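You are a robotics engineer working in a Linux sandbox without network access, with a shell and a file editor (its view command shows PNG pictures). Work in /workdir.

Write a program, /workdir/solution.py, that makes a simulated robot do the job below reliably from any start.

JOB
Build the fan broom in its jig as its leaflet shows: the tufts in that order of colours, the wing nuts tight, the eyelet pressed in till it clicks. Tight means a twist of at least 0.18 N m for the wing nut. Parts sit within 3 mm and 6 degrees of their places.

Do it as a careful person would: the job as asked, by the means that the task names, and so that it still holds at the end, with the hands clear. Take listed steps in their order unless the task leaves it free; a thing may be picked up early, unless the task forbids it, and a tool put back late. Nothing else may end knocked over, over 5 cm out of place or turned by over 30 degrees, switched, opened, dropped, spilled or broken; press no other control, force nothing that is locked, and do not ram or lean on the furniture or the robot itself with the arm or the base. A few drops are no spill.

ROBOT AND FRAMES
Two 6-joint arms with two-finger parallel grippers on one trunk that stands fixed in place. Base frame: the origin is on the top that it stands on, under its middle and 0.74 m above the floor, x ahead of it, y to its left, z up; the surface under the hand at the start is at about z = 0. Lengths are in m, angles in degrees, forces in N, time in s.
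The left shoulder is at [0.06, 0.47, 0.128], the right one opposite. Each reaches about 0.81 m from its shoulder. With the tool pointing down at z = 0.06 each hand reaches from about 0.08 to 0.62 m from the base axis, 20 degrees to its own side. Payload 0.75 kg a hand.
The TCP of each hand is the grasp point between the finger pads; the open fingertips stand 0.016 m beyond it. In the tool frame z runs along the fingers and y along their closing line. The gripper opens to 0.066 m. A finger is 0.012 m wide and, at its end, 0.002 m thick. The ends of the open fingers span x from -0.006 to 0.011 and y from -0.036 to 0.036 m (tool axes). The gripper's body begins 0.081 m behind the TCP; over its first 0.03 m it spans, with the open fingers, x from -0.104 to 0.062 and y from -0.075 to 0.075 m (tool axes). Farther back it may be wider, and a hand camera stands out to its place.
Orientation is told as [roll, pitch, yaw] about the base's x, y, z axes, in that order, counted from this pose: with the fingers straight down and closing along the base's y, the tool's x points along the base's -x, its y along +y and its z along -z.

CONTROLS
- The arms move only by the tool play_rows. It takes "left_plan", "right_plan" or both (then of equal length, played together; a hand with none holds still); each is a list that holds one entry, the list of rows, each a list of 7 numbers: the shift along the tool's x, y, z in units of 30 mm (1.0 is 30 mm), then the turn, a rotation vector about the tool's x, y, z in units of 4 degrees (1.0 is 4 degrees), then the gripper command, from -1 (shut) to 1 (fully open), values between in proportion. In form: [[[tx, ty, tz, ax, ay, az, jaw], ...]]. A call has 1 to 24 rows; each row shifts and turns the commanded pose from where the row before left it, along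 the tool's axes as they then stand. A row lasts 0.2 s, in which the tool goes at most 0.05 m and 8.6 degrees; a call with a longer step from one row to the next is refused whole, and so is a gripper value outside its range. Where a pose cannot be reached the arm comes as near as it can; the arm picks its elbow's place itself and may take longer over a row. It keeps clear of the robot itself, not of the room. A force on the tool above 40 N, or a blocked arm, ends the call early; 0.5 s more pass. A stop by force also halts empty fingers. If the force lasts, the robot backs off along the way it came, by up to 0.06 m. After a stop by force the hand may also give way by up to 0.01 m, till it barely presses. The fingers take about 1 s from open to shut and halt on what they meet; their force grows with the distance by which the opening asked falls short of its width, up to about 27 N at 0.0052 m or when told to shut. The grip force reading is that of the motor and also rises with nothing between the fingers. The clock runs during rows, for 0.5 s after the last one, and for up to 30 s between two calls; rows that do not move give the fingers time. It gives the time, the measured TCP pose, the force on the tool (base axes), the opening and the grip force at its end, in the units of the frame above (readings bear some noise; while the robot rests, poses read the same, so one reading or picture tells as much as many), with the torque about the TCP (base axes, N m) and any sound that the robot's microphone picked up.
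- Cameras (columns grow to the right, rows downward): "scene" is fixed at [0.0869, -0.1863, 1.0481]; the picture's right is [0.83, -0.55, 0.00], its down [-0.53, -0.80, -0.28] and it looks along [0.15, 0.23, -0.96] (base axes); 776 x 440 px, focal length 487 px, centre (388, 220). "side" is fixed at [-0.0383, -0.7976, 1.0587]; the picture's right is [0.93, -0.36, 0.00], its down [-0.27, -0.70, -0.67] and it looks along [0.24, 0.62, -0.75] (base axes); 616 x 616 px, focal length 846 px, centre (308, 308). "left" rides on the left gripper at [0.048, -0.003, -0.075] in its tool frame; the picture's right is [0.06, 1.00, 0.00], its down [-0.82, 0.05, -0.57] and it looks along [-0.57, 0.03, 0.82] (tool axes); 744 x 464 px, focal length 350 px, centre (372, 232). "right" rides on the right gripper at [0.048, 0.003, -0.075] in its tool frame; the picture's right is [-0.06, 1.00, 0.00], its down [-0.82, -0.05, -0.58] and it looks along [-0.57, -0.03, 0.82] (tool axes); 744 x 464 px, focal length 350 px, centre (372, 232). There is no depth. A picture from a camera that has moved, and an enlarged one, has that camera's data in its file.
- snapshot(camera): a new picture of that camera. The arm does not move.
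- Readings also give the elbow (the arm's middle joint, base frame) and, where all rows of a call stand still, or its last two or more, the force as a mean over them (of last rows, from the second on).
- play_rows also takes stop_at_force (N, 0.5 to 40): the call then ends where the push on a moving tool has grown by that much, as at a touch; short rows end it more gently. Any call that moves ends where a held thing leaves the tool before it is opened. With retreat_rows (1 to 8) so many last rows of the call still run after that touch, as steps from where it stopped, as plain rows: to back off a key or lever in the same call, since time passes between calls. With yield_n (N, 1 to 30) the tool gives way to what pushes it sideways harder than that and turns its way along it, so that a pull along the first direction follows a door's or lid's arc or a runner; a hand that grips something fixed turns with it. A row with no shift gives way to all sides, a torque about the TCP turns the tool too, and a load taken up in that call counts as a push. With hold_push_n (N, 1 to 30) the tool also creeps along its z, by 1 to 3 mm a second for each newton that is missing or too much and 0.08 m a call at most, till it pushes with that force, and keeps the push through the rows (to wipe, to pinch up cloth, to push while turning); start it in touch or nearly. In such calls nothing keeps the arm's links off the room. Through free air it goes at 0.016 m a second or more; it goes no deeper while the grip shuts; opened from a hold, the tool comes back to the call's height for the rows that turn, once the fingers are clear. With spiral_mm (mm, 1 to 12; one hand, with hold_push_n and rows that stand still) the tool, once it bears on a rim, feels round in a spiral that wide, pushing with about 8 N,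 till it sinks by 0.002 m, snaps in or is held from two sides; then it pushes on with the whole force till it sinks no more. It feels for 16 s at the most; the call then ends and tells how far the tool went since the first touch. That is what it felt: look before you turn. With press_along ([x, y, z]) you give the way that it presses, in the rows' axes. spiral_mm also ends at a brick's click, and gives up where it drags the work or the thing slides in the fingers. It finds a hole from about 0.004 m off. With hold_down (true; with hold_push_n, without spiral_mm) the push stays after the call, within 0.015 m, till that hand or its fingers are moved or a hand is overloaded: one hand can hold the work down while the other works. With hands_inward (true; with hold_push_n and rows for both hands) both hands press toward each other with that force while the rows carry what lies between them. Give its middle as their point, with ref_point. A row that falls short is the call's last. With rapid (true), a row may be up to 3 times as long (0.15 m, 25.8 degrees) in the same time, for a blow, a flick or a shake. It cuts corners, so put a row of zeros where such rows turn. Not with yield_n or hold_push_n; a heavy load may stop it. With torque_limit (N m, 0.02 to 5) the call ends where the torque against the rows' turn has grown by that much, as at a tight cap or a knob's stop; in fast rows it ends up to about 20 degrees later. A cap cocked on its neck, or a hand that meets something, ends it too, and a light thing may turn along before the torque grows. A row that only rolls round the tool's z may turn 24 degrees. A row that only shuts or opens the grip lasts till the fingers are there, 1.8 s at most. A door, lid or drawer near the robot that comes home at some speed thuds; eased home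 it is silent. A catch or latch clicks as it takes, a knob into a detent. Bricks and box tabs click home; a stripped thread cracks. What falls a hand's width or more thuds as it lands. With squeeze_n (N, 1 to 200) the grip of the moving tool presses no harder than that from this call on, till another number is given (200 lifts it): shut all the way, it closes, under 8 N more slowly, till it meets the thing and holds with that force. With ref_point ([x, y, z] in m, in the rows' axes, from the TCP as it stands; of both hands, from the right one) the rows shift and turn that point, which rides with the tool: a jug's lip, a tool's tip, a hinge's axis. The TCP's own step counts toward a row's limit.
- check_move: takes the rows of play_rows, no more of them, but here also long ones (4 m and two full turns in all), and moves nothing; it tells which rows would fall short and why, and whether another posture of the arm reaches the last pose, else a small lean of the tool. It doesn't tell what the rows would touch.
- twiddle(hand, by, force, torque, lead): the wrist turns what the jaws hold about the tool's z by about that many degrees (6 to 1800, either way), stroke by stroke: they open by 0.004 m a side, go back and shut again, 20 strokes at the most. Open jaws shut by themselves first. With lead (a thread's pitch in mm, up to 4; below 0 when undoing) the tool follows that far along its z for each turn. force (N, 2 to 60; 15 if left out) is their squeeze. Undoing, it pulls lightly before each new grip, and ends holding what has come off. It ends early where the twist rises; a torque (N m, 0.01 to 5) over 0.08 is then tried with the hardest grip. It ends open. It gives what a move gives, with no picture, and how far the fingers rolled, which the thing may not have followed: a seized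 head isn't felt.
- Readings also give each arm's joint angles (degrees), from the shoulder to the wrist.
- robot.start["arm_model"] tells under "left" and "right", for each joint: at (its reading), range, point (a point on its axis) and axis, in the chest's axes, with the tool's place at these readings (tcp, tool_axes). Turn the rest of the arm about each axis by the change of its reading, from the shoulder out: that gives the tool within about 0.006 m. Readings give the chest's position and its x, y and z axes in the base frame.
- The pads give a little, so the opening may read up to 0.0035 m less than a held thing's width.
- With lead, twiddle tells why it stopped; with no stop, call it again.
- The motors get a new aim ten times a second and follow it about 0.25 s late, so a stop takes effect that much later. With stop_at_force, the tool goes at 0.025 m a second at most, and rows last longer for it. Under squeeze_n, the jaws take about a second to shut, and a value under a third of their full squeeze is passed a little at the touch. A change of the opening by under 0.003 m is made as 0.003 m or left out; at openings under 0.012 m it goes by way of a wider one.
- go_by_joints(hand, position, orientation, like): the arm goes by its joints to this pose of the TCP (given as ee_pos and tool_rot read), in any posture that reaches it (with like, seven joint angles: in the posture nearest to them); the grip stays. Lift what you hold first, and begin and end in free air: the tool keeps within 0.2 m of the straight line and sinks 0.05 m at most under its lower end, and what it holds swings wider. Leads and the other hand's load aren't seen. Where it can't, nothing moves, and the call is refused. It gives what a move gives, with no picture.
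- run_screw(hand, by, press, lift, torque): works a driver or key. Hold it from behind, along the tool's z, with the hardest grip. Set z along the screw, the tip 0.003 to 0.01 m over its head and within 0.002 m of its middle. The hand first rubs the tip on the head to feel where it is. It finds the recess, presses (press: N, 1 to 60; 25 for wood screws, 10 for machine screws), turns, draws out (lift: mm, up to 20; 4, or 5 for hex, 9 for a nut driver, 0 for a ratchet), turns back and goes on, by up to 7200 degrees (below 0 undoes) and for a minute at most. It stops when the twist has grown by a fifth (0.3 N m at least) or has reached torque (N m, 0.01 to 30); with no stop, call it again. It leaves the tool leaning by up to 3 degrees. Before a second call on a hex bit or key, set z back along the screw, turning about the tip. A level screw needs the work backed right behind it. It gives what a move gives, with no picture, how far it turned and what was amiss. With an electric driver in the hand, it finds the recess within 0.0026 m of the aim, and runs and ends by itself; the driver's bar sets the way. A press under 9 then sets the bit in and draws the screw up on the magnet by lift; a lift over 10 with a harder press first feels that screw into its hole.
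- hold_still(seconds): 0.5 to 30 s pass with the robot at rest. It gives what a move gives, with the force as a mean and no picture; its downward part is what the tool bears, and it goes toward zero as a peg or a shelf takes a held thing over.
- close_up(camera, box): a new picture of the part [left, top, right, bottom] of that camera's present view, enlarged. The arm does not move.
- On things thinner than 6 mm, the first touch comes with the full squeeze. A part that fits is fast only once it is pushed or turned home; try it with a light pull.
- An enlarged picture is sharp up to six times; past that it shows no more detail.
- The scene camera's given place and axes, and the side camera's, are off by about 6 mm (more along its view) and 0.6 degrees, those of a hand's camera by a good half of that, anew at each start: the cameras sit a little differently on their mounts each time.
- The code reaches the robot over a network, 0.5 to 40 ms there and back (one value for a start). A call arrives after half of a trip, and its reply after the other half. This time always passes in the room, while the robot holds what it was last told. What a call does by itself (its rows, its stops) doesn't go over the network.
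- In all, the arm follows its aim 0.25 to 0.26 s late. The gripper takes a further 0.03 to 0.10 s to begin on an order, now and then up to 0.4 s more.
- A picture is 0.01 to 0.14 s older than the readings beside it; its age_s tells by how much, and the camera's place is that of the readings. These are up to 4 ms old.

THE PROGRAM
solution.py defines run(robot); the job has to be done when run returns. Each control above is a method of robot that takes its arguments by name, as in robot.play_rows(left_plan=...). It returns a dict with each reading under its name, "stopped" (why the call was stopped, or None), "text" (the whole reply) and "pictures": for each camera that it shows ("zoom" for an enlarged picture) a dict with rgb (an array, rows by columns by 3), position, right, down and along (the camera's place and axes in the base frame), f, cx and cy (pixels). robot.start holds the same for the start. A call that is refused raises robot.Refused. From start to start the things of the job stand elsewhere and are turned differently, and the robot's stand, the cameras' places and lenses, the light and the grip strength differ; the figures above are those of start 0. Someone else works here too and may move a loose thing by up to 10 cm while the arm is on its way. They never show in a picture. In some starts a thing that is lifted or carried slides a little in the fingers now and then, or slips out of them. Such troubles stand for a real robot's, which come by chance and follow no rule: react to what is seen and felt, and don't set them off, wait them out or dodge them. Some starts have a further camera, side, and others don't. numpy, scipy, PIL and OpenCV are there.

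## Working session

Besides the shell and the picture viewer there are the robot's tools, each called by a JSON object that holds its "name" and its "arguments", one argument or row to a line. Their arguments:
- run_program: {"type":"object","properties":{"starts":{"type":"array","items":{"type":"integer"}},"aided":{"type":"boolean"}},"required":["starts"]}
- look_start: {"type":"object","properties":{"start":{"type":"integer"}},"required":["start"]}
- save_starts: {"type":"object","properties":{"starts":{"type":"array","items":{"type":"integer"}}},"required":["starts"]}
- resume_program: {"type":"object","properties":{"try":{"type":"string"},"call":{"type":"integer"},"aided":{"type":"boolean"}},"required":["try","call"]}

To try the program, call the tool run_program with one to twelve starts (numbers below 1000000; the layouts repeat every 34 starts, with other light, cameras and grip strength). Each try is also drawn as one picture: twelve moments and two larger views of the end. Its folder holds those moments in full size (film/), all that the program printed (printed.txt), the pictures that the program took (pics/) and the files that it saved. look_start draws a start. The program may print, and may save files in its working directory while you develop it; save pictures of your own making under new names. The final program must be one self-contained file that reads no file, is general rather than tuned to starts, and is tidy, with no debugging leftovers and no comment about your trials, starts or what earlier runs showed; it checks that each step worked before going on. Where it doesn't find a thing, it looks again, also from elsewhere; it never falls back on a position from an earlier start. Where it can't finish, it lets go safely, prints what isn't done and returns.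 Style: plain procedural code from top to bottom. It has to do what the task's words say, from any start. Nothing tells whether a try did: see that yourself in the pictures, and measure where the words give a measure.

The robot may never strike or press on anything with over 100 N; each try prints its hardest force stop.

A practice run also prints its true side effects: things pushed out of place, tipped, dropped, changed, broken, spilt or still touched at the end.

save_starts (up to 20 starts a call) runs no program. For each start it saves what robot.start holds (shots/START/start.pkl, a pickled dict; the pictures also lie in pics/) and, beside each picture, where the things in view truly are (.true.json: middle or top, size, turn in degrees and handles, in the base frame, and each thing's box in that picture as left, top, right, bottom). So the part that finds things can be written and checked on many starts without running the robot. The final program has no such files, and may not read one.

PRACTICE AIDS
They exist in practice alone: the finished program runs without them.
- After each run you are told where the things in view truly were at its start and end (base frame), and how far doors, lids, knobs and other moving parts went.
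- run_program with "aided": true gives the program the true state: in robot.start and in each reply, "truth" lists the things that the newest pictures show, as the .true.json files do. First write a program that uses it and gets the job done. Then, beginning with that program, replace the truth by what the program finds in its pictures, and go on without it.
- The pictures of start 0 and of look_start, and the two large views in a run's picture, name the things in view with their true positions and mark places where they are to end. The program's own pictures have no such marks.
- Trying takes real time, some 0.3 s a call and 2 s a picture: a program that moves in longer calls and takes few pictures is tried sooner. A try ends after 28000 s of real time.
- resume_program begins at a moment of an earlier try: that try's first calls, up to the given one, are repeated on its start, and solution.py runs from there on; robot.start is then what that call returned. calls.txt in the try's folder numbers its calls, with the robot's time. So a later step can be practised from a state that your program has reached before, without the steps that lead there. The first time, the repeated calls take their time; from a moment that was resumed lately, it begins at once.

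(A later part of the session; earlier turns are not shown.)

{"name": "run_program", "arguments": {
  "starts": [102,103,105,108,110,113,116,119,121,123,129,131],
  "aided": true
}}

```text
start 102: the program ran to its end; ended at 861 s after 1102 calls; force stops 0; side effects: none; picture: runs/052_start102/film.png
truly, at the start (base frame, m): green bound tuft middle [0.311, 0.245, 0.007], turned 174.0 degrees; red bound tuft middle [0.452, 0.36, 0.007], turned -94.0 degrees; yellow bound tuft middle [0.131, 0.218, 0.007], turned 93.0 degrees; blue bound tuft middle [0.389, 0.374, 0.007], turned -90.0 degrees; yellow bound tuft middle [0.545, 0.387, 0.007], turned -101.0 degrees; red bound tuft middle [0.277, 0.397, 0.007], turned -91.0 degrees; green bound tuft middle [0.335, 0.374, 0.007], turned -90.0 degrees; clamp bar middle [0.251, -0.31, 0.005], turned -88.0 degrees; washer middle [0.46, -0.105, 0.013], turned -90.0 degrees; washer middle [0.46, -0.16, 0.013], turned -90.0 degrees; washer middle [0.459, -0.205, 0.013], turned -94.0 degrees; wing nut middle [0.135, 0.074, 0.007], turned 103.0 degrees; wing nut middle [0.411, -0.309, 0.007], turned -142.0 degrees; wing nut middle [0.189, -0.013, 0.007], turned 151.0 degrees; hanging eyelet middle [0.316, -0.199, 0.011], turned 12.0 degrees; broom stock middle [0.335, -0.025, 0.033], turned -90.0 degrees
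truly, at the end (base frame, m): green bound tuft middle [0.44, 0.103, 0.027], turned -126.0 degrees; red bound tuft middle [0.264, 0.122, 0.027], turned -67.0 degrees; yellow bound tuft middle [0.372, 0.134, 0.027], turned -102.0 degrees; blue bound tuft middle [0.336, 0.137, 0.027], turned -90.0 degrees; yellow bound tuft middle [0.299, 0.134, 0.027], turned -78.0 degrees; red bound tuft middle [0.408, 0.121, 0.027], turned -114.0 degrees; green bound tuft middle [0.231, 0.103, 0.027], turned -54.0 degrees; clamp bar middle [0.335, 0.046, 0.039], turned -90.0 degrees; washer middle [0.418, 0.035, 0.044], turned -99.0 degrees; washer middle [0.335, 0.043, 0.044], turned 10.0 degrees; washer middle [0.443, -0.197, 0.004], turned -102.0 degrees; wing nut middle [0.135, 0.074, 0.007], turned 103.0 degrees; wing nut middle [0.411, -0.309, 0.007], turned -142.0 degrees; wing nut middle [0.189, -0.013, 0.007], turned 151.0 degrees; hanging eyelet middle [0.316, -0.199, 0.011], turned 12.0 degrees; broom stock middle [0.335, -0.026, 0.033], turned -90.0 degrees
capped

start 103: the program ran to its end; ended at 2026 s after 2582 calls; force stops 0; side effects: none; picture: runs/052_start103/film.png
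truly, at the start (base frame, m): green bound tuft middle [0.145, -0.019, 0.007], turned 112.0 degrees; red bound tuft middle [0.442, 0.343, 0.007], turned -90.0 degrees; yellow bound tuft middle [0.048, 0.223, 0.007], turned 96.0 degrees; blue bound tuft middle [0.389, 0.374, 0.007], turned -90.0 degrees; yellow bound tuft middle [0.557, 0.451, 0.007], turned -139.0 degrees; red bound tuft middle [0.152, 0.232, 0.007], turned 120.0 degrees; green bound tuft middle [0.25, 0.317, 0.007], turned -90.0 degrees; clamp bar middle [0.331, -0.403, 0.005], turned -138.0 degrees; washer middle [0.46, -0.105, 0.013], turned -90.0 degrees; washer middle [0.46, -0.16, 0.013], turned -90.0 degrees; washer middle [0.461, -0.199, 0.013], turned -88.0 degrees; wing nut middle [0.17, -0.174, 0.007], turned -84.0 degrees; wing nut middle [0.345, -0.171, 0.007], turned -161.0 degrees; wing nut middle [0.034, -0.109, 0.007], turned -168.0 degrees; hanging eyelet middle [0.558, -0.198, 0.011], turned -141.0 degrees; broom stock middle [0.335, -0.025, 0.033], turned -90.0 degrees
truly, at the end (base frame, m): green bound tuft middle [0.44, 0.105, 0.027], turned -125.0 degrees; red bound tuft middle [0.408, 0.123, 0.027], turned -114.0 degrees; yellow bound tuft middle [0.373, 0.135, 0.027], turned -101.0 degrees; blue bound tuft middle [0.336, 0.139, 0.027], turned -90.0 degrees; yellow bound tuft middle [0.298, 0.135, 0.027], turned -77.0 degrees; red bound tuft middle [0.263, 0.124, 0.027], turned -65.0 degrees; green bound tuft middle [0.232, 0.106, 0.027], turned -54.0 degrees; clamp bar middle [0.337, 0.047, 0.038], turned -91.0 degrees; washer middle [0.254, 0.037, 0.044], turned -10.0 degrees; washer middle [0.336, 0.045, 0.044], turned -92.0 degrees; washer middle [0.419, 0.036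, 0.044], turned -96.0 degrees; wing nut middle [0.419, 0.036, 0.055], turned -129.0 degrees; wing nut middle [0.336, 0.044, 0.055], turned -155.0 degrees; wing nut middle [0.253, 0.037, 0.055], turned -155.0 degrees; hanging eyelet middle [0.334, -0.124, 0.029], turned 23.0 degrees; top flange middle [0.325, -0.64, 0.009], turned -90.0 degrees
The broom is built.

start 105: the program ran to its end; ended at 2038 s after 1919 calls; force stops 1, the hardest at 48 N; side effects: none; picture: runs/052_start105/film.png
truly, at the start (base frame, m): green bound tuft middle [0.281, 0.274, 0.007], turned -90.0 degrees; red bound tuft middle [0.399, 0.271, 0.007], turned -97.0 degrees; yellow bound tuft middle [0.093, -0.085, 0.007], turned 86.0 degrees; blue bound tuft middle [0.325, 0.134, 0.007], turned 12.0 degrees; yellow bound tuft middle [0.576, 0.371, 0.007], turned -90.0 degrees; red bound tuft middle [0.107, 0.233, 0.007], turned -78.0 degrees; green bound tuft middle [0.207, 0.293, 0.007], turned -97.0 degrees; clamp bar middle [0.341, -0.495, 0.005], turned 106.0 degrees; washer middle [0.46, -0.205, 0.013], turned -90.0 degrees; washer middle [0.462, -0.264, 0.013], turned -94.0 degrees; washer middle [0.46, -0.315, 0.013], turned -90.0 degrees; wing nut middle [0.419, -0.38, 0.007], turned -62.0 degrees; wing nut middle [0.164, -0.124, 0.007], turned -119.0 degrees; wing nut middle [0.013, -0.256, 0.007], turned 100.0 degrees; hanging eyelet middle [0.24, -0.314, 0.011], turned -49.0 degrees; broom stock middle [0.335, -0.125, 0.033], turned -90.0 degrees
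truly, at the end (base frame, m): green bound tuft middle [0.441, 0.006, 0.027], turned -126.0 degrees; red bound tuft middle [0.265, 0.024, 0.027], turned -67.0 degrees; yellow bound tuft middle [0.298, 0.035, 0.027], turned -77.0 degrees; blue bound tuft middle [0.336, 0.039, 0.027], turned -90.0 degrees; yellow bound tuft middle [0.374, 0.035, 0.027], turned -102.0 degrees; red bound tuft middle [0.41, 0.024, 0.027], turned -115.0 degrees; green bound tuft middle [0.233, 0.006, 0.027], turned -55.0 degrees; clamp bar middle [0.336, -0.052, 0.038], turned -91.0 degrees; washer middle [0.254, -0.062, 0.044], turned -135.0 degrees; washer middle [0.336, -0.055, 0.044], turned -143.0 degrees; washer middle [0.419, -0.063, 0.044], turned -13.0 degrees; wing nut middle [0.253, -0.062, 0.055], turned -160.0 degrees; wing nut middle [0.419, -0.064, 0.055], turned 167.0 degrees; wing nut middle [0.336, -0.056, 0.055], turned 14.0 degrees; hanging eyelet middle [0.334, -0.224, 0.029], turned -81.0 degrees; top flange middle [0.325, -0.74, 0.009], turned -90.0 degrees
The broom is built.

start 108: the program ran to its end; ended at 2073 s after 2142 calls; force stops 0; side effects: none; picture: runs/052_start108/film.png
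truly, at the start (base frame, m): green bound tuft middle [0.357, 0.245, 0.007], turned -70.0 degrees; red bound tuft middle [0.504, 0.261, 0.007], turned 98.0 degrees; yellow bound tuft middle [0.191, 0.349, 0.007], turned -107.0 degrees; blue bound tuft middle [0.439, 0.324, 0.007], turned -90.0 degrees; yellow bound tuft middle [0.637, 0.382, 0.007], turned -44.0 degrees; red bound tuft middle [0.139, -0.059, 0.007], turned 135.0 degrees; green bound tuft middle [0.094, 0.118, 0.007], turned -12.0 degrees; clamp bar middle [0.361, -0.425, 0.005], turned -141.0 degrees; washer middle [0.51, -0.155, 0.013], turned -90.0 degrees; washer middle [0.51, -0.21, 0.013], turned -90.0 degrees; washer middle [0.51, -0.265, 0.013], turned -90.0 degrees; wing nut middle [0.275, -0.278, 0.007], turned -54.0 degrees; wing nut middle [0.248, 0.125, 0.007], turned 140.0 degrees; wing nut middle [0.15, -0.321, 0.007], turned 160.0 degrees; hanging eyelet middle [0.354, -0.24, 0.011], turned -128.0 degrees; broom stock middle [0.385, -0.075, 0.033], turned -90.0 degrees
truly, at the end (base frame, m): green bound tuft middle [0.491, 0.055, 0.027], turned -127.0 degrees; red bound tuft middle [0.313, 0.073, 0.027], turned -65.0 degrees; yellow bound tuft middle [0.423, 0.085, 0.027], turned -103.0 degrees; blue bound tuft middle [0.385, 0.089, 0.027], turned -89.0 degrees; yellow bound tuft middle [0.348, 0.085, 0.027], turned -77.0 degrees; red bound tuft middle [0.458, 0.074, 0.027], turned -114.0 degrees; green bound tuft middle [0.28, 0.055, 0.027], turned -53.0 degrees; clamp bar middle [0.385, -0.002, 0.038], turned -90.0 degrees; washer middle [0.386, -0.005, 0.044], turned -118.0 degrees; washer middle [0.468, -0.013, 0.044], turned -113.0 degrees; washer middle [0.304, -0.012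, 0.044], turned -138.0 degrees; wing nut middle [0.303, -0.013, 0.055], turned -152.0 degrees; wing nut middle [0.468, -0.013, 0.055], turned -1.0 degrees; wing nut middle [0.386, -0.006, 0.055], turned -173.0 degrees; hanging eyelet middle [0.385, -0.174, 0.029], turned -171.0 degrees; top flange middle [0.375, -0.69, 0.009], turned -90.0 degrees
The broom is built.

start 110: the program ran to its end; ended at 2212 s after 2446 calls; force stops 1, the hardest at 46 N; side effects: none; picture: runs/052_start110/film.png
truly, at the start (base frame, m): green bound tuft middle [0.135, 0.081, 0.007], turned 62.0 degrees; red bound tuft middle [0.443, 0.274, 0.007], turned -90.0 degrees; yellow bound tuft middle [0.15, 0.321, 0.007], turned 90.0 degrees; blue bound tuft middle [0.361, 0.325, 0.007], turned -74.0 degrees; yellow bound tuft middle [0.566, 0.254, 0.007], turned -94.0 degrees; red bound tuft middle [0.413, 0.14, 0.007], turned -5.0 degrees; green bound tuft middle [0.259, 0.251, 0.007], turned -106.0 degrees; clamp bar middle [0.288, -0.45, 0.005], turned -50.0 degrees; washer middle [0.46, -0.205, 0.013], turned -90.0 degrees; washer middle [0.46, -0.26, 0.013], turned -90.0 degrees; washer middle [0.463, -0.309, 0.013], turned -89.0 degrees; wing nut middle [0.061, -0.111, 0.007], turned 177.0 degrees; wing nut middle [0.189, -0.095, 0.007], turned -177.0 degrees; wing nut middle [0.194, -0.227, 0.007], turned -87.0 degrees; hanging eyelet middle [0.139, -0.126, 0.011], turned 72.0 degrees; broom stock middle [0.335, -0.125, 0.033], turned -90.0 degrees
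truly, at the end (base frame, m): green bound tuft middle [0.442, 0.006, 0.027], turned -127.0 degrees; red bound tuft middle [0.411, 0.024, 0.027], turned -114.0 degrees; yellow bound tuft middle [0.374, 0.035, 0.027], turned -103.0 degrees; blue bound tuft middle [0.336, 0.039, 0.027], turned -89.0 degrees; yellow bound tuft middle [0.298, 0.035, 0.027], turned -77.0 degrees; red bound tuft middle [0.263, 0.023, 0.027], turned -65.0 degrees; green bound tuft middle [0.231, 0.006, 0.027], turned -54.0 degrees; clamp bar middle [0.337, -0.052, 0.038], turned -90.0 degrees; washer middle [0.254, -0.062, 0.044], turned -137.0 degrees; washer middle [0.337, -0.056, 0.044], turned -62.0 degrees; washer middle [0.419, -0.064, 0.044], turned -36.0 degrees; wing nut middle [0.336, -0.056, 0.055], turned 116.0 degrees; wing nut middle [0.253, -0.063, 0.055], turned -175.0 degrees; wing nut middle [0.419, -0.064, 0.055], turned -179.0 degrees; hanging eyelet middle [0.335, -0.224, 0.029], turned 109.0 degrees; top flange middle [0.325, -0.74, 0.009], turned -90.0 degrees
The broom is built.

start 113: the program ran to its end; ended at 1979 s after 1925 calls; force stops 1, the hardest at 45 N; side effects: none; picture: runs/052_start113/film.png
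truly, at the start (base frame, m): green bound tuft middle [0.284, 0.243, 0.007], turned -90.0 degrees; red bound tuft middle [0.392, 0.189, 0.007], turned 132.0 degrees; yellow bound tuft middle [0.171, 0.286, 0.007], turned -92.0 degrees; blue bound tuft middle [0.057, 0.175, 0.007], turned 54.0 degrees; yellow bound tuft middle [0.578, 0.338, 0.007], turned 6.0 degrees; red bound tuft middle [0.226, 0.267, 0.007], turned -89.0 degrees; green bound tuft middle [0.187, -0.144, 0.007], turned 93.0 degrees; clamp bar middle [0.271, -0.377, 0.005], turned 177.0 degrees; washer middle [0.46, -0.205, 0.013], turned -90.0 degrees; washer middle [0.463, -0.249, 0.013], turned -93.0 degrees; washer middle [0.462, -0.3, 0.013], turned -94.0 degrees; wing nut middle [0.209, 0.089, 0.007], turned 138.0 degrees; wing nut middle [0.366, -0.279, 0.007], turned 173.0 degrees; wing nut middle [0.12, -0.267, 0.007], turned -101.0 degrees; hanging eyelet middle [0.401, -0.428, 0.011], turned -120.0 degrees; broom stock middle [0.335, -0.125, 0.033], turned -90.0 degrees
truly, at the end (base frame, m): green bound tuft middle [0.232, 0.005, 0.027], turned -54.0 degrees; red bound tuft middle [0.264, 0.023, 0.027], turned -66.0 degrees; yellow bound tuft middle [0.374, 0.035, 0.027], turned -102.0 degrees; blue bound tuft middle [0.336, 0.039, 0.027], turned -90.0 degrees; yellow bound tuft middle [0.299, 0.035, 0.027], turned -77.0 degrees; red bound tuft middle [0.41, 0.023, 0.027], turned -115.0 degrees; green bound tuft middle [0.442, 0.005, 0.027], turned -126.0 degrees; clamp bar middle [0.337, -0.053, 0.038], turned -91.0 degrees; washer middle [0.336, -0.056, 0.044], turned -68.0 degrees; washer middle [0.254, -0.062, 0.044], turned -77.0 degrees; washer middle [0.419, -0.064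, 0.044], turned 143.0 degrees; wing nut middle [0.336, -0.057, 0.055], turned 22.0 degrees; wing nut middle [0.419, -0.065, 0.055], turned -11.0 degrees; wing nut middle [0.254, -0.063, 0.055], turned -114.0 degrees; hanging eyelet middle [0.334, -0.225, 0.029], turned -156.0 degrees; top flange middle [0.325, -0.74, 0.009], turned -90.0 degrees
The broom is built.

start 116: the program ran to its end; ended at 2465 s after 2294 calls; force stops 0; side effects: none; picture: runs/052_start116/film.png
truly, at the start (base frame, m): green bound tuft middle [0.281, 0.324, 0.007], turned -90.0 degrees; red bound tuft middle [0.418, 0.304, 0.007], turned -76.0 degrees; yellow bound tuft middle [0.023, 0.142, 0.007], turned -61.0 degrees; blue bound tuft middle [0.619, 0.399, 0.007], turned -83.0 degrees; yellow bound tuft middle [0.376, 0.171, 0.007], turned -178.0 degrees; red bound tuft middle [0.148, 0.318, 0.007], turned -100.0 degrees; green bound tuft middle [0.34, 0.305, 0.007], turned -89.0 degrees; clamp bar middle [0.067, -0.153, 0.005], turned -63.0 degrees; washer middle [0.46, -0.155, 0.013], turned -90.0 degrees; washer middle [0.462, -0.194, 0.013], turned -87.0 degrees; washer middle [0.461, -0.249, 0.013], turned -84.0 degrees; wing nut middle [0.341, -0.226, 0.007], turned 136.0 degrees; wing nut middle [0.15, 0.029, 0.007], turned -130.0 degrees; wing nut middle [0.293, -0.465, 0.007], turned 93.0 degrees; hanging eyelet middle [0.534, -0.295, 0.011], turned -178.0 degrees; broom stock middle [0.335, -0.075, 0.033], turned -90.0 degrees
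truly, at the end (base frame, m): green bound tuft middle [0.442, 0.053, 0.027], turned -127.0 degrees; red bound tuft middle [0.264, 0.073, 0.027], turned -66.0 degrees; yellow bound tuft middle [0.374, 0.085, 0.027], turned -103.0 degrees; blue bound tuft middle [0.337, 0.089, 0.027], turned -91.0 degrees; yellow bound tuft middle [0.299, 0.085, 0.027], turned -78.0 degrees; red bound tuft middle [0.41, 0.073, 0.027], turned -115.0 degrees; green bound tuft middle [0.232, 0.055, 0.027], turned -54.0 degrees; clamp bar middle [0.337, -0.004, 0.038], turned -90.0 degrees; washer middle [0.337, -0.006, 0.044], turned -36.0 degrees; washer middle [0.419, -0.014, 0.044], turned -6.0 degrees; washer middle [0.254, -0.013, 0.044], turned -143.0 degrees; wing nut middle [0.336, -0.007, 0.055], turned -175.0 degrees; wing nut middle [0.419, -0.015, 0.055], turned 10.0 degrees; wing nut middle [0.253, -0.014, 0.055], turned -152.0 degrees; top flange middle [0.325, -0.69, 0.009], turned -90.0 degrees; small raffia spool middle [0.42, -0.75, 0.025], turned -90.0 degrees
The broom is built.

start 119: the program ran to its end; ended at 1923 s after 1794 calls; force stops 0; side effects: none; picture: runs/052_start119/film.png
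truly, at the start (base frame, m): green bound tuft middle [0.412, 0.13, 0.007], turned 161.0 degrees; red bound tuft middle [0.5, 0.275, 0.007], turned -91.0 degrees; yellow bound tuft middle [0.194, -0.142, 0.007], turned 88.0 degrees; blue bound tuft middle [0.439, 0.274, 0.007], turned -90.0 degrees; yellow bound tuft middle [0.623, 0.274, 0.007], turned -21.0 degrees; red bound tuft middle [0.177, 0.225, 0.007], turned -6.0 degrees; green bound tuft middle [0.341, 0.276, 0.007], turned -121.0 degrees; clamp bar middle [0.312, -0.466, 0.005], turned -86.0 degrees; washer middle [0.51, -0.205, 0.013], turned -90.0 degrees; washer middle [0.51, -0.25, 0.013], turned -89.0 degrees; washer middle [0.51, -0.315, 0.013], turned -90.0 degrees; wing nut middle [0.108, 0.032, 0.007], turned 5.0 degrees; wing nut middle [0.115, -0.236, 0.007], turned 36.0 degrees; wing nut middle [0.271, -0.312, 0.007], turned -31.0 degrees; hanging eyelet middle [0.434, -0.382, 0.011], turned -109.0 degrees; broom stock middle [0.385, -0.125, 0.033], turned -90.0 degrees
truly, at the end (base frame, m): green bound tuft middle [0.49, 0.006, 0.027], turned -126.0 degrees; red bound tuft middle [0.459, 0.025, 0.027], turned -115.0 degrees; yellow bound tuft middle [0.422, 0.036, 0.027], turned -102.0 degrees; blue bound tuft middle [0.386, 0.04, 0.027], turned -91.0 degrees; yellow bound tuft middle [0.349, 0.035, 0.027], turned -78.0 degrees; red bound tuft middle [0.312, 0.023, 0.027], turned -65.0 degrees; green bound tuft middle [0.28, 0.005, 0.027], turned -53.0 degrees; clamp bar middle [0.386, -0.052, 0.038], turned -90.0 degrees; washer middle [0.468, -0.062, 0.044], turned 52.0 degrees; washer middle [0.385, -0.055, 0.044], turned -46.0 degrees; washer middle [0.304, -0.063, 0.044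], turned -111.0 degrees; wing nut middle [0.385, -0.056, 0.055], turned 23.0 degrees; wing nut middle [0.303, -0.063, 0.055], turned 87.0 degrees; wing nut middle [0.468, -0.063, 0.055], turned 166.0 degrees; hanging eyelet middle [0.386, -0.224, 0.029], turned -172.0 degrees; top flange middle [0.375, -0.74, 0.009], turned -90.0 degrees
The broom is built.

start 121: the program ran to its end; ended at 2050 s after 2139 calls; force stops 0; side effects: none; picture: runs/052_start121/film.png
truly, at the start (base frame, m): green bound tuft middle [0.259, 0.401, 0.007], turned -94.0 degrees; red bound tuft middle [0.481, 0.352, 0.007], turned -67.0 degrees; yellow bound tuft middle [0.004, 0.236, 0.007], turned 62.0 degrees; blue bound tuft middle [0.389, 0.374, 0.007], turned -90.0 degrees; yellow bound tuft middle [0.623, 0.323, 0.007], turned -123.0 degrees; red bound tuft middle [0.218, 0.227, 0.007], turned 21.0 degrees; green bound tuft middle [0.323, 0.414, 0.007], turned -90.0 degrees; clamp bar middle [0.123, -0.289, 0.005], turned 14.0 degrees; washer middle [0.46, -0.105, 0.013], turned -90.0 degrees; washer middle [0.46, -0.16, 0.013], turned -90.0 degrees; washer middle [0.46, -0.215, 0.013], turned -90.0 degrees; wing nut middle [0.175, 0.05, 0.007], turned 89.0 degrees; wing nut middle [0.181, -0.096, 0.007], turned -60.0 degrees; wing nut middle [0.223, -0.223, 0.007], turned 110.0 degrees; hanging eyelet middle [0.303, -0.19, 0.011], turned 6.0 degrees; top flange middle [0.325, -0.64, 0.009], turned -90.0 degrees
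truly, at the end (base frame, m): green bound tuft middle [0.231, 0.107, 0.027], turned -54.0 degrees; red bound tuft middle [0.408, 0.124, 0.027], turned -114.0 degrees; yellow bound tuft middle [0.373, 0.136, 0.027], turned -102.0 degrees; blue bound tuft middle [0.336, 0.14, 0.027], turned -90.0 degrees; yellow bound tuft middle [0.298, 0.136, 0.027], turned -77.0 degrees; red bound tuft middle [0.263, 0.125, 0.027], turned -65.0 degrees; green bound tuft middle [0.44, 0.106, 0.027], turned -125.0 degrees; clamp bar middle [0.336, 0.048, 0.038], turned -91.0 degrees; washer middle [0.419, 0.037, 0.044], turned -89.0 degrees; washer middle [0.337, 0.045, 0.044], turned 7.0 degrees; washer middle [0.254, 0.038, 0.044], turned 136.0 degrees; wing nut middle [0.253, 0.038, 0.055], turned -160.0 degrees; wing nut middle [0.336, 0.044, 0.055], turned 158.0 degrees; wing nut middle [0.418, 0.036, 0.055], turned -117.0 degrees; hanging eyelet middle [0.334, -0.124, 0.029], turned -39.0 degrees; top flange middle [0.325, -0.64, 0.009], turned -90.0 degrees
The broom is built.

start 123: the program ran to its end; ended at 1971 s after 1623 calls; force stops 0; side effects: none; picture: runs/052_start123/film.png
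truly, at the start (base frame, m): green bound tuft middle [0.387, 0.137, 0.007], turned 178.0 degrees; red bound tuft middle [0.474, 0.281, 0.007], turned -90.0 degrees; yellow bound tuft middle [0.17, 0.279, 0.007], turned -69.0 degrees; blue bound tuft middle [0.153, 0.017, 0.007], turned -75.0 degrees; yellow bound tuft middle [0.562, 0.259, 0.007], turned -85.0 degrees; red bound tuft middle [0.296, 0.259, 0.007], turned -87.0 degrees; green bound tuft middle [0.382, 0.298, 0.007], turned -86.0 degrees; clamp bar middle [0.302, -0.417, 0.005], turned 128.0 degrees; washer middle [0.51, -0.205, 0.013], turned -90.0 degrees; washer middle [0.51, -0.26, 0.013], turned -90.0 degrees; washer middle [0.51, -0.315, 0.013], turned -90.0 degrees; wing nut middle [0.468, -0.325, 0.007], turned 72.0 degrees; wing nut middle [0.544, -0.109, 0.007], turned 10.0 degrees; wing nut middle [0.229, -0.268, 0.007], turned -35.0 degrees; hanging eyelet middle [0.241, -0.117, 0.011], turned 97.0 degrees; broom stock middle [0.385, -0.125, 0.033], turned -90.0 degrees
truly, at the end (base frame, m): green bound tuft middle [0.28, 0.004, 0.027], turned -53.0 degrees; red bound tuft middle [0.459, 0.024, 0.027], turned -114.0 degrees; yellow bound tuft middle [0.347, 0.035, 0.027], turned -78.0 degrees; blue bound tuft middle [0.384, 0.04, 0.027], turned -90.0 degrees; yellow bound tuft middle [0.423, 0.036, 0.027], turned -103.0 degrees; red bound tuft middle [0.312, 0.023, 0.027], turned -66.0 degrees; green bound tuft middle [0.489, 0.006, 0.027], turned -125.0 degrees; clamp bar middle [0.385, -0.053, 0.038], turned -89.0 degrees; washer middle [0.386, -0.055, 0.044], turned -106.0 degrees; washer middle [0.468, -0.062, 0.044], turned 49.0 degrees; washer middle [0.303, -0.063, 0.044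], turned -78.0 degrees; wing nut middle [0.385, -0.056, 0.055], turned 103.0 degrees; wing nut middle [0.303, -0.064, 0.055], turned 130.0 degrees; wing nut middle [0.468, -0.063, 0.055], turned 170.0 degrees; hanging eyelet middle [0.386, -0.224, 0.029], turned 96.0 degrees; top flange middle [0.375, -0.74, 0.009], turned -90.0 degrees
The broom is built.

start 129: the program ran to its end; ended at 2431 s after 2284 calls; force stops 1, the hardest at 46 N; side effects: none; picture: runs/052_start129/film.png
truly, at the start (base frame, m): green bound tuft middle [0.281, 0.274, 0.007], turned -90.0 degrees; red bound tuft middle [0.373, 0.117, 0.007], turned -180.0 degrees; yellow bound tuft middle [0.137, 0.251, 0.007], turned -70.0 degrees; blue bound tuft middle [0.432, 0.295, 0.007], turned -97.0 degrees; yellow bound tuft middle [0.56, 0.337, 0.007], turned 116.0 degrees; red bound tuft middle [0.183, 0.092, 0.007], turned 22.0 degrees; green bound tuft middle [0.343, 0.299, 0.007], turned -86.0 degrees; clamp bar middle [0.508, -0.384, 0.005], turned -14.0 degrees; washer middle [0.461, -0.211, 0.013], turned -95.0 degrees; washer middle [0.46, -0.26, 0.013], turned -90.0 degrees; washer middle [0.46, -0.315, 0.013], turned -90.0 degrees; wing nut middle [0.249, -0.313, 0.007], turned 80.0 degrees; wing nut middle [0.059, -0.231, 0.007], turned 132.0 degrees; wing nut middle [0.158, 0.005, 0.007], turned 119.0 degrees; hanging eyelet middle [0.133, -0.197, 0.011], turned -169.0 degrees; broom stock middle [0.335, -0.125, 0.033], turned -90.0 degrees
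truly, at the end (base frame, m): green bound tuft middle [0.444, 0.006, 0.027], turned -127.0 degrees; red bound tuft middle [0.41, 0.023, 0.027], turned -114.0 degrees; yellow bound tuft middle [0.374, 0.035, 0.027], turned -103.0 degrees; blue bound tuft middle [0.337, 0.038, 0.027], turned -90.0 degrees; yellow bound tuft middle [0.3, 0.036, 0.027], turned -79.0 degrees; red bound tuft middle [0.265, 0.024, 0.027], turned -67.0 degrees; green bound tuft middle [0.232, 0.006, 0.027], turned -54.0 degrees; clamp bar middle [0.337, -0.053, 0.038], turned -91.0 degrees; washer middle [0.419, -0.064, 0.044], turned -23.0 degrees; washer middle [0.254, -0.062, 0.044], turned -150.0 degrees; washer middle [0.337, -0.056, 0.044], turned -122.0 degrees; wing nut middle [0.419, -0.065, 0.055], turned -180.0 degrees; wing nut middle [0.336, -0.057, 0.055], turned 81.0 degrees; wing nut middle [0.254, -0.063, 0.055], turned -162.0 degrees; hanging eyelet middle [0.334, -0.225, 0.029], turned -142.0 degrees; top flange middle [0.325, -0.74, 0.009], turned -90.0 degrees
Not done: green tuft; not at the end of its slot.

start 131: the program ran to its end; ended at 2168 s after 2230 calls; force stops 0; side effects: none; picture: runs/052_start131/film.png
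truly, at the start (base frame, m): green bound tuft middle [0.331, 0.424, 0.007], turned -90.0 degrees; red bound tuft middle [0.511, 0.531, 0.007], turned -76.0 degrees; yellow bound tuft middle [0.045, 0.22, 0.007], turned 113.0 degrees; blue bound tuft middle [0.502, 0.339, 0.007], turned -80.0 degrees; yellow bound tuft middle [0.615, 0.435, 0.007], turned -80.0 degrees; red bound tuft middle [0.186, 0.356, 0.007], turned -97.0 degrees; green bound tuft middle [0.418, 0.392, 0.007], turned -97.0 degrees; clamp bar middle [0.439, -0.374, 0.005], turned 5.0 degrees; washer middle [0.51, -0.055, 0.013], turned -90.0 degrees; washer middle [0.507, -0.114, 0.013], turned -94.0 degrees; washer middle [0.51, -0.165, 0.013], turned -90.0 degrees; wing nut middle [0.211, 0.207, 0.007], turned -144.0 degrees; wing nut middle [0.285, -0.148, 0.007], turned -4.0 degrees; wing nut middle [0.076, -0.065, 0.007], turned -86.0 degrees; hanging eyelet middle [0.139, -0.053, 0.011], turned 153.0 degrees; broom stock middle [0.385, 0.025, 0.033], turned -90.0 degrees
truly, at the end (base frame, m): green bound tuft middle [0.489, 0.156, 0.027], turned -125.0 degrees; red bound tuft middle [0.313, 0.174, 0.027], turned -65.0 degrees; yellow bound tuft middle [0.347, 0.186, 0.027], turned -77.0 degrees; blue bound tuft middle [0.385, 0.19, 0.027], turned -89.0 degrees; yellow bound tuft middle [0.422, 0.186, 0.027], turned -101.0 degrees; red bound tuft middle [0.457, 0.174, 0.027], turned -113.0 degrees; green bound tuft middle [0.281, 0.157, 0.027], turned -54.0 degrees; clamp bar middle [0.386, 0.099, 0.038], turned -91.0 degrees; washer middle [0.304, 0.088, 0.044], turned -61.0 degrees; washer middle [0.469, 0.087, 0.044], turned -95.0 degrees; washer middle [0.387, 0.094, 0.044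], turned -108.0 degrees; wing nut middle [0.386, 0.095, 0.055], turned -145.0 degrees; wing nut middle [0.303, 0.088, 0.055], turned 128.0 degrees; wing nut middle [0.468, 0.087, 0.055], turned -88.0 degrees; hanging eyelet middle [0.384, -0.073, 0.029], turned 161.0 degrees; top flange middle [0.375, -0.59, 0.009], turned -90.0 degrees
Not done: green tuft; not at the end of its slot.
```

```bash
cd /workdir; cp -r src src_052; MAX=60 python3 dev/sum.py 052 102 129 131 | cut -c1-230; for s in 102 103 105 108 110 113 116 119 121 123 129 131; do tail -1 runs/052_start$s/log.txt; done
```

```text
== 102 S Gl@31 BL@36+ YL@47+ YL@58+ RL@69+ RL@80+ GL@91+ GL@104+ cR
== 129 S Rl@25 Rl@30? Rl@31 BL@36+ YL@47+ YL@58+ RL@69+ RL@80+ GL@9
== 131 S nl@29{nut was not where it had been seen}SI nl@32 BL@37+ Y
[1102 t860 p237] real 1556 s, in calls 1325 s
[2582 t2026 p288] real 5667 s, in calls 5302 s
[1919 t2038 p306] real 5686 s, in calls 5265 s
[2142 t2073 p310] real 5378 s, in calls 4975 s
[2446 t2212 p310] real 5674 s, in calls 5290 s
[1925 t1979 p286] real 5300 s, in calls 4973 s
[2294 t2465 p448] real 6128 s, in calls 5384 s
[1794 t1924 p278] real 4859 s, in calls 4579 s
[2139 t2050 p279] real 5295 s, in calls 4999 s
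[1623 t1971 p284] real 5330 s, in calls 4923 s
[2284 t2431 p352] real 5763 s, in calls 5339 s
[2230 t2168 p326] real 5603 s, in calls 5157 s
```

```bash
cd /workdir; MAX=2000 python3 dev/sum.py 052 | cut -c1-1500
```

```text
== 102 S Gl@31 BL@36+ YL@47+ YL@58+ RL@69+ RL@80+ GL@91+ GL@104+ cR@117x+ wR@136x+ wR@155+ wR@169{washer slipped out of fingers}SI wR@191? wR@192{washer was not where it had been seen}SI wR@206?{no plan ([444, -195, -2], -73, 17)}{washer lies where no hand can take it}SI wR@235{washer was gone when hand came down}{capped} real 1556 s
== 103 S BL@20{left arm did not get there: stopped in row}-SI BL@26+ YL@37+ YL@48+ RL@59+ RL@70- RL@79+ GL@92+ GL@105+ cR@118+ wR@132+ wR@146+ wR@160+ nr@174 nL@179+T nwr@201 nr@206{right arm did not get there: stopped in ro}SI nR@215+T nr@237 nl@242 nR@247+T eR@269+<snap>P real 5667 s
== 105 S BL@26+ YR@37+ YL@48+ RL@59- RL@68+ RL@79+ GL@92{green tuft was not where it had been seen}SI GL@97+ GL@110x+{[6,3.5]}-SI- GR@136+ cR@149+ wR@163+ wR@177+ wR@191+ nr@205 nR@210+T nr@232 nR@237+T nr@259? nr@260 nR@265+T eR@287+[ the force on the tool pa]<snap>P real 5686 s
== 108 S Gl@27 nwl@32{nut was not where it had been seen}SI nwl@37 BL@42+ YL@53+ YL@64+ RL@75+ RL@86+ GL@99+ GL@110+ cR@123+ wR@139x+ wR@160+ wR@176+ nr@192 nR@197+T nr@223? nr@224 nR@229+T nr@255? nr@256 nR@261+T eR@287+<snap>P real 5378 s
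== 110 S Rl@19 BL@24+ YL@35{yellow tuft was not where it had been seen}SI YL@39+ YL@50+ RL@61+ RL@72+ GL@85+ GL@98+ cR@111+ wR@125+ wR@139+ wR@153~x+ nr@172 nR@177+T nl@201 nl@206{nut slipped out of fingers}SI nl@210{left arm did not get there: stopped in row}SI nl@215{nut slipped out of fingers}SI nl@219 nR@224+T nwr@250? nwr@251 nr@256 nR@261+T eR@287+[ the force on the tool pa]<snap>P real 5674 s
== 113 S nwl@38? nwr@39 BL@44+ YL@55+ YL@66+ RL@77+ RL@88+ GL@99+ GR@110+ cR@123+ wR@137+ wR@151+ wR@165+ nr@179 nl@184 nR@189+T nr@211 nR@216+T nr@240 nR@245+T eR@267+[ the force on the tool pa]<snap>P real 5300 s
== 116 S Yl@155 BL@160+ YL@171+ YL@182+ RL@193+ RL@204~~+ GL@217+ GL@230+ cR@243+ wR@257+ wR@271+ wR@285+ nl@299 nR@304+T nwr@326 nr@331 nR@336+T nr@358{nut was not where it had been seen}SI nr@402 nR@407+T eR@429+<snap>P real 6128 s
== 119 S Gl@24 BL@29{blue tuft was not where it had been seen}SI BL@34+ YL@45+ YR@56+ RL@67+ RL@78+ GL@91+ GR@104+ cR@117+ wR@131+ wR@145+ wR@159+ nr@173 nR@178+T nwl@200 nr@205 nR@210+T nr@232 nR@237+T eR@259+<snap>P real 4859 s
== 121 S Rl@18 BL@23+ YL@34{yellow tuft was not where it had been seen}SI YL@38+ YL@49+ RL@60+ RL@71+ GL@84+ GL@97+ cr@110 cL@115+ wR@129+ wR@143+ wR@157+ nr@171? nr@172 nL@177+T nr@201 nL@206+T nwr@228 nl@233 nL@238+T eR@260+<snap>P real 5295 s
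== 123 S Gl@27 BL@32+ YL@43+ YL@54+ RL@65+ RL@76+ GL@89+ Gl@100 GR@105+ cR@118+ wR@132+ wR@146+ wR@160+ nr@174 nr@179 nR@184+T nr@206 nR@211+T nwr@233 nr@238 nR@243+T eR@265+<snap>P real 5330 s
== 129 S Rl@25 Rl@30? Rl@31 BL@36+ YL@47+ YL@58+ RL@69+ RL@80+ GL@93+ GL@106+ cR@119+ wR@135+ wR@151+ wR@167+ nr@183u{nut sits askew in fingers} nr@187? nr@188{fingers missed nut} nr@190? nr@191 nR@196+T{[6,3.2]}L>{[6,2.7]}>{[6,3.2]}>{[6,2.7]}>T nr@258 nR@263+T nl@289 nl@294 nR@299+t!T eR@329+[ the force on the tool pa]<snap>P real 5763 s
== 131 S nl@29{nut was not where it had been seen}SI nl@32 BL@37+ YL@48~+ YL@59+ RL@70+ RL@81- RL@90+ GL@101+ GL@116+ cr@131 cL@136+ wR@152+ wR@168x+ wR@189+ nl@205 nl@210 nL@215+T nL@241x+T nr@272 nL@277+T eR@303+<snap>P real 5603 s
```

```bash
cd /workdir; for s in 129 131; do echo == $s; grep -E "stray_tufts|WATCH|push_in|loosen|tighten|check_seat.*\(\[4[0-9][0-9], [0-9]*, 27" runs/052_start$s/log.txt | cut -c1-200 | tail -42; done
```

```text
== 129
[1553 t1672 p281] WATCH [('clamp', [1, 2], -90.0), ('broom', [0, 1], -90.0)] ['play_rows', 'roll', 'tighten']
[1562 t1685 p281] WATCH [(3, [0, 3], 'r2.4'), (2, [-1, 4], 'r3.2'), (1, [-1, 3], 'r2.7'), (0, [-2, 2], 'r2.0'), ('clamp', [0, 2], -90.0)] ['play_rows', 'roll', 'tighten']
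[1576 t1710 p281] WATCH [(-1, [0, 2], 'r2.0'), ('clamp', [0, 3], -90.0), ('broom', [0, 2], -90.0)] ['play_rows', 'roll', 'tighten']
[1585 t1724 p281] WATCH [(-1, [-1, 1], 'r1.2'), ('clamp', [0, 1], -90.0), ('broom', [0, 0], -90.0)] ['play_rows', 'roll', 'tighten']
[1591 t1737 p281] WATCH [(2, [0, 3], 'r2.7'), ('clamp', [0, 2], -90.0), ('broom', [0, 1], -90.0)] ['play_rows', 'roll', 'tighten']
[1607 t1762 p281] WATCH [(2, [-1, 5], 'r4.2'), ('clamp', [0, 3], -90.0), ('broom', [0, 2], -90.0)] ['play_rows', 'roll', 'tighten']
[1624 t1789 p281] WATCH [(1, [-2, 4], 'r3.5')] ['play_rows', 'roll', 'tighten']
[1631 t1800 p281] WATCH [(0, [-3, 3], 'r3.0'), (-1, [-1, 3], 'r3.1')] ['play_rows', 'roll', 'tighten']
[1638 t1811 p281] WATCH [(2, [-1, 3], 'r2.3'), (1, [-2, 2], 'r1.5'), (0, [-2, 1], 'r1.0'), (-1, [-1, 1], 'r1.2'), (-2, [-1, 1], 'r1.3'), ('clamp', [0, 1], -90.0), ('broom', [-1, 0], -90.0)] ['play_row
[1639 t1811 p281] STOP stopped in row 8 (right hand): the torque grew by the amount asked; the commanded pose is now the measured one ['play_rows', 'roll', 'tighten']
[1644 t1822 p281] WATCH [(-1, [0, 2], 'r2.0'), ('clamp', [0, 2], -90.0), ('broom', [0, 1], -90.0)] ['play_rows', 'roll', 'feels_tight']
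[1648 t1827 p281] WATCH [(3, [1, 2], 'r2.2'), (1, [0, 2], 'r2.0'), (-3, [0, 2], 'r1.6'), ('clamp', [1, 2], -90.0)] ['play_rows', 'roll', 'feels_tight']
[1649 t1828 p281] WATCH [('clamp', [1, 1], -90.0), ('broom', [0, 0], -90.0)] ['resync', 'play_rows', 'roll']
[1652 t1831 p281] WATCH [('clamp', [1, 2], -90.0)] ['play_rows', 'roll', 'feels_tight']
[1662 t1839 p283] tighten True cpu 6.3
[1680 t1860 p289] stray_tufts [-0.7, 0.3, 0.3, -0.7, 0.8, 0.3, inf, -1.2, 0.3, -0.2, -0.7, 0.8, inf, 2.8, -0.7, 0.8, -0.2, inf, 0.3, inf, 2.8] cpu 3.2
[1976 t2025 p306] WATCH [(0, [-1, 2], 'r2.0'), (-2, [0, 2], 'r1.8'), ('broom', [0, 1], -90.0)] ['play_rows', 'play', 'sink']
[2007 t2056 p315] stray_tufts [-1.2, 0.3, 0.3, -0.7, 0.8, -0.2, inf, -1.2, 0.3, 0.3, -0.7, 0.8, inf, 2.8, -0.7, 0.8, -0.2, inf, 0.3, inf, 2.3] cpu 3.4
[2018 t2073 p317] WATCH [(2, [1, 3], 'r3.1')] ['play_rows', 'roll', 'tighten']
[2026 t2086 p317] WATCH [('clamp', [0, 2], -90.0)] ['play_rows', 'roll', 'tighten']
[2034 t2101 p317] WATCH [(-1, [1, 3], 'r2.7'), ('clamp', [1, 2], -90.0)] ['play_rows', 'roll', 'tighten']
[2041 t2117 p317] WATCH [(-1, [0, 2], 'r2.0'), ('clamp', [0, 2], -90.0)] ['play_rows', 'roll', 'tighten']
[2057 t2144 p317] WATCH [(3, [0, 3], 'r2.4')] ['play_rows', 'roll', 'tighten']
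[2080 t2186 p317] WATCH [(-1, [1, 3], 'r2.7'), ('clamp', [1, 2], -90.0), ('broom', [0, 2], -90.0)] ['play_rows', 'roll', 'tighten']
[2087 t2200 p317] WATCH [(2, [0, 4], 'r3.7'), (1, [-1, 3], 'r2.7'), (-1, [0, 2], 'r2.0'), ('clamp', [0, 2], -90.0), ('broom', [0, 1], -90.0)] ['play_rows', 'roll', 'tighten']
[2095 t2216 p317] WATCH [(-2, [-1, 1], 'r1.3'), (-3, [-1, 1], 'r1.4')] ['play_rows', 'roll', 'tighten']
[2101 t2229 p317] WATCH [(-1, [1, 3], 'r2.7'), (-2, [1, 3], 'r2.3'), (-3, [0, 3], 'r2.4'), ('clamp', [1, 3], -90.0), ('broom', [0, 2], -90.0)] ['play_rows', 'roll', 'tighten']
[2110 t2243 p317] WATCH [(2, [-1, 3], 'r2.3'), (1, [-2, 2], 'r1.5'), (0, [-3, 1], 'r1.0'), (-1, [-1, 1], 'r1.2'), (-2, [-1, 0], 'r0.4'), (-3, [-2, 0], 'r1.2', 'tilt1'), ('clamp', [-1, 1], -90.0), ('br
[2111 t2243 p317] STOP stopped in row 18 (right hand): the torque grew by the amount asked; the commanded pose is now the measured on ['play_rows', 'roll', 'tighten']
[2111 t2244 p317] WATCH [('broom', [0, 0], -90.0)] ['resync', 'play_rows', 'roll']
[2116 t2253 p317] WATCH [(2, [0, 2], 'r1.8'), (1, [0, 1], 'r1.0'), (0, [-1, 1], 'r1.0'), (-1, [1, 1], 'r0.8'), (-2, [0, 1], 'r0.9'), (-3, [0, 1], 'r0.8', 'tilt1'), ('clamp', [0, 1], -90.0)] ['play_row
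[2121 t2258 p317] WATCH [('clamp', [1, 1], -90.0)] ['play_rows', 'roll', 'feels_tight']
[2123 t2260 p317] WATCH [('clamp', [0, 1], -90.0)] ['play_rows', 'roll', 'tighten']
[2131 t2267 p319] tighten False cpu 5.9
[2145 t2286 p321] WATCH [(2, [2, 3], 'r3.6'), (1, [1, 2], 'r2.2'), (0, [0, 2], 'r2.0'), (-1, [2, 2], 'r1.5'), (-2, [1, 2], 'r1.4'), (-3, [1, 3], 'r1.8', 'tilt1'), ('clamp', [1, 2], -91.0), ('broom', [
[2146 t2286 p321] STOP stopped in row 8 (right hand): the torque grew by the amount asked; the commanded pose is now the measured one ['play_rows', 'roll', 'tighten']
[2151 t2293 p321] WATCH [(3, [2, 2], 'r2.8'), ('clamp', [2, 2], -91.0)] ['play_rows', 'roll', 'feels_tight']
[2156 t2298 p321] WATCH [(0, [1, 1], 'r1.0'), ('clamp', [2, 1], -91.0), ('broom', [0, 0], -91.0)] ['play_rows', 'roll', 'feels_tight']
[2166 t2306 p323] tighten True cpu 4.9
[2184 t2329 p329] stray_tufts [-0.7, 0.8, 0.3, -0.2, 0.8, 0.3, inf, -1.2, 0.3, 0.3, -0.7, 0.8, inf, 2.8, -0.7, 0.8, 0.3, inf, 0.3, inf, 2.3] cpu 3.3
[2252 t2394 p345] stray_tufts [-0.7, 0.8, 0.3, -0.2, 0.8, 0.3, inf, -1.2, 0.3, -0.2, -0.7, 0.3, inf, 2.8, -0.7, 0.8, 0.3, inf, 0.8, inf, 2.8] cpu 2.7
[2282 t2426 p352] stray_tufts [-0.2, 0.8, 0.8, -0.2, 0.8, 0.3, inf, -1.2, 0.3, 0.3, -0.7, 0.8, inf, 2.8, -0.7, 0.8, 0.3, inf, 0.8, inf, 2.8] cpu 2.6
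== 131
[1494 t1172 p233] WATCH [(-3, [0, 2], 'r1.6'), ('clamp', [2, 2], -91.0)] ['play_rows', 'roll', 'tighten']
[1495 t1173 p233] WATCH [('broom', [0, 2], -91.0)] ['play_rows', 'roll', 'tighten']
[1501 t1186 p233] WATCH [(3, [0, 2], 'r1.6'), (-2, [0, 2], 'r1.8'), (0, [1, 1], 'r1.0'), ('clamp', [2, 1], -91.0), ('broom', [0, 1], -91.0)] ['play_rows', 'roll', 'tighten']
[1522 t1226 p233] WATCH [('clamp', [2, 2], -91.0)] ['play_rows', 'roll', 'tighten']
[1530 t1240 p233] WATCH [('clamp', [2, 1], -91.0)] ['play_rows', 'roll', 'tighten']
[1539 t1254 p233] WATCH [('clamp', [2, 2], -91.0), ('broom', [0, 2], -91.0)] ['play_rows', 'roll', 'tighten']
[1545 t1266 p233] WATCH [('clamp', [2, 1], -91.0), ('broom', [0, 1], -91.0)] ['play_rows', 'roll', 'tighten']
[1570 t1309 p233] WATCH [('clamp', [2, 1], -91.0)] ['play_rows', 'roll', 'tighten']
[1571 t1309 p233] STOP stopped in row 19 (left hand): the torque grew by the amount asked; the commanded pose is now the measured one ['play_rows', 'roll', 'tighten']
[1575 t1319 p233] WATCH [('clamp', [2, 1], -91.0), ('broom', [0, 1], -91.0)] ['play_rows', 'roll', 'feels_tight']
[1576 t1320 p233] WATCH [('clamp', [2, 2], -91.0)] ['resync', 'play_rows', 'roll']
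[1577 t1321 p233] WATCH [('clamp', [2, 1], -91.0), ('broom', [0, 1], -91.0)] ['play_rows', 'roll', 'feels_tight']
[1591 t1333 p235] tighten True cpu 5.8
[1609 t1357 p241] stray_tufts [0.3, 0.3, 0.3, 0.3, -0.2, inf, -0.2, -0.7, -0.2, -0.7, -0.2, -0.7, inf, -0.2, -0.2, -0.2, -0.2, -0.2, 0.3, inf, 0.8] cpu 3.8
[1669 t1416 p253] WATCH [(3, [-1, 3], 'r1.8'), (-1, [-2, 2], 'r2.4'), (0, [-1, 2], 'r2.0'), (1, [-2, 3], 'r2.5'), ('clamp', [1, 2], -90.0), ('broom', [0, 2], -91.0)] ['play_rows', 'play', 'sink']
[1700 t1448 p262] stray_tufts [-0.2, -0.2, -0.2, -0.2, -0.2, inf, -0.2, -1.2, -0.2, -0.7, -0.2, -0.7, inf, -0.7, -0.2, 0.3, 0.3, 0.3, 0.3, inf, 0.3] cpu 3.4
[1711 t1464 p264] WATCH [(-1, [-1, 1], 'r1.2'), ('clamp', [2, 1], -90.0), ('broom', [0, 1], -91.0)] ['play_rows', 'roll', 'tighten']
[1718 t1477 p264] WATCH [(0, [0, 1], 'r1.0')] ['play_rows', 'roll', 'tighten']
[1732 t1503 p264] WATCH [(3, [0, 2], 'r1.6'), (-2, [-1, 1], 'r1.3'), (1, [-2, 1], 'r0.6'), ('clamp', [2, 0], -91.0)] ['play_rows', 'roll', 'tighten']
[1738 t1517 p264] WATCH [(3, [-1, 4], 'r2.6'), (-2, [-2, 2], 'r2.6'), (1, [-3, 2], 'r1.3'), ('clamp', [1, 1], -90.0)] ['play_rows', 'roll', 'tighten']
[1772 t1575 p264] WATCH [('clamp', [2, 1], -90.0)] ['play_rows', 'roll', 'tighten']
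[1801 t1629 p264] WATCH [(3, [0, 3], 'r2.4'), (1, [-1, 2], 'r1.7')] ['play_rows', 'roll', 'tighten']
[1809 t1638 p264] WATCH [(3, [-1, 4], 'r2.6'), (0, [-1, 2], 'r2.0'), (1, [-2, 3], 'r2.5'), ('clamp', [1, 2], -90.0), ('broom', [0, 2], -91.0)] ['play_rows', 'roll', 'tighten']
[1810 t1638 p264] STOP stopped in row 5 (left hand): the torque grew by the amount asked; the commanded pose is now the measured one ['play_rows', 'roll', 'tighten']
[1813 t1647 p264] WATCH [(-2, [-1, 3], 'r3.1'), (-3, [-1, 3], 'r3.0'), ('clamp', [2, 2], -91.0)] ['play_rows', 'roll', 'feels_tight']
[1814 t1648 p264] WATCH [('clamp', [1, 2], -91.0)] ['resync', 'play_rows', 'roll']
[1829 t1660 p266] tighten True cpu 6.2
[1847 t1682 p272] stray_tufts [-0.2, 0.3, 0.3, 0.3, -0.2, inf, -0.2, -0.7, -0.2, -0.7, -0.2, -0.7, inf, -0.2, 0.3, 0.3, 0.3, 0.3, 0.3, inf, 0.8] cpu 3.4
[1948 t1779 p284] WATCH [('clamp', [2, 2], -91.0)] ['play_rows', 'play', 'sink']
[1976 t1810 p293] stray_tufts [0.3, 0.3, 0.3, 0.8, -0.2, inf, -0.2, -0.7, -0.2, -0.7, -0.2, -0.7, inf, -0.2, 0.3, 0.3, 0.3, 0.3, 0.3, inf, 0.8] cpu 4.6
[1988 t1829 p295] WATCH [('clamp', [2, 1], -90.0), ('broom', [0, 1], -90.0)] ['play_rows', 'roll', 'tighten']
[2081 t1999 p295] WATCH [(-1, [-2, 2], 'r2.4'), ('clamp', [1, 2], -91.0), ('broom', [0, 2], -91.0)] ['play_rows', 'roll', 'tighten']
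[2082 t1999 p295] STOP stopped in row 14 (left hand): the torque grew by the amount asked; the commanded pose is now the measured one ['play_rows', 'roll', 'tighten']
[2086 t2008 p295] WATCH [('clamp', [2, 2], -91.0)] ['play_rows', 'roll', 'feels_tight']
[2092 t2014 p295] WATCH [(3, [0, 3], 'r2.4')] ['play_rows', 'roll', 'feels_tight']
[2102 t2022 p297] tighten True cpu 5.7
[2120 t2044 p303] stray_tufts [-0.2, 0.3, -0.2, 0.8, -0.2, inf, -0.2, -0.7, -0.2, -0.7, -0.2, -0.7, inf, -0.2, 0.3, 0.3, 0.3, 0.3, 0.3, inf, 0.8] cpu 3.7
[2161 t2083 p310] WATCH [('broom', [0, 1], -91.0)] ['play_rows', 'play', 'sink']
[2194 t2118 p319] stray_tufts [-0.2, 0.3, -0.2, 0.3, -0.2, inf, -0.2, -0.7, -0.2, -0.7, -0.2, -0.7, inf, -0.2, 0.3, 0.3, 0.3, 0.3, 0.3, inf, 0.8] cpu 3.2
[2203 t2134 p320] WATCH [('broom', [0, 2], -91.0)] ['play_rows', 'press_home', 'advance']
[2204 t2135 p320] WATCH [('clamp', [1, 2], -91.0)] ['resync', 'press_home', 'advance']
[2228 t2164 p326] stray_tufts [-0.2, 0.3, -0.2, 0.3, -0.2, inf, -0.2, -0.7, -0.2, -0.7, -0.2, -0.7, inf, -0.7, 0.3, 0.3, 0.3, 0.3, 0.3, inf, 0.8] cpu 4.0
```

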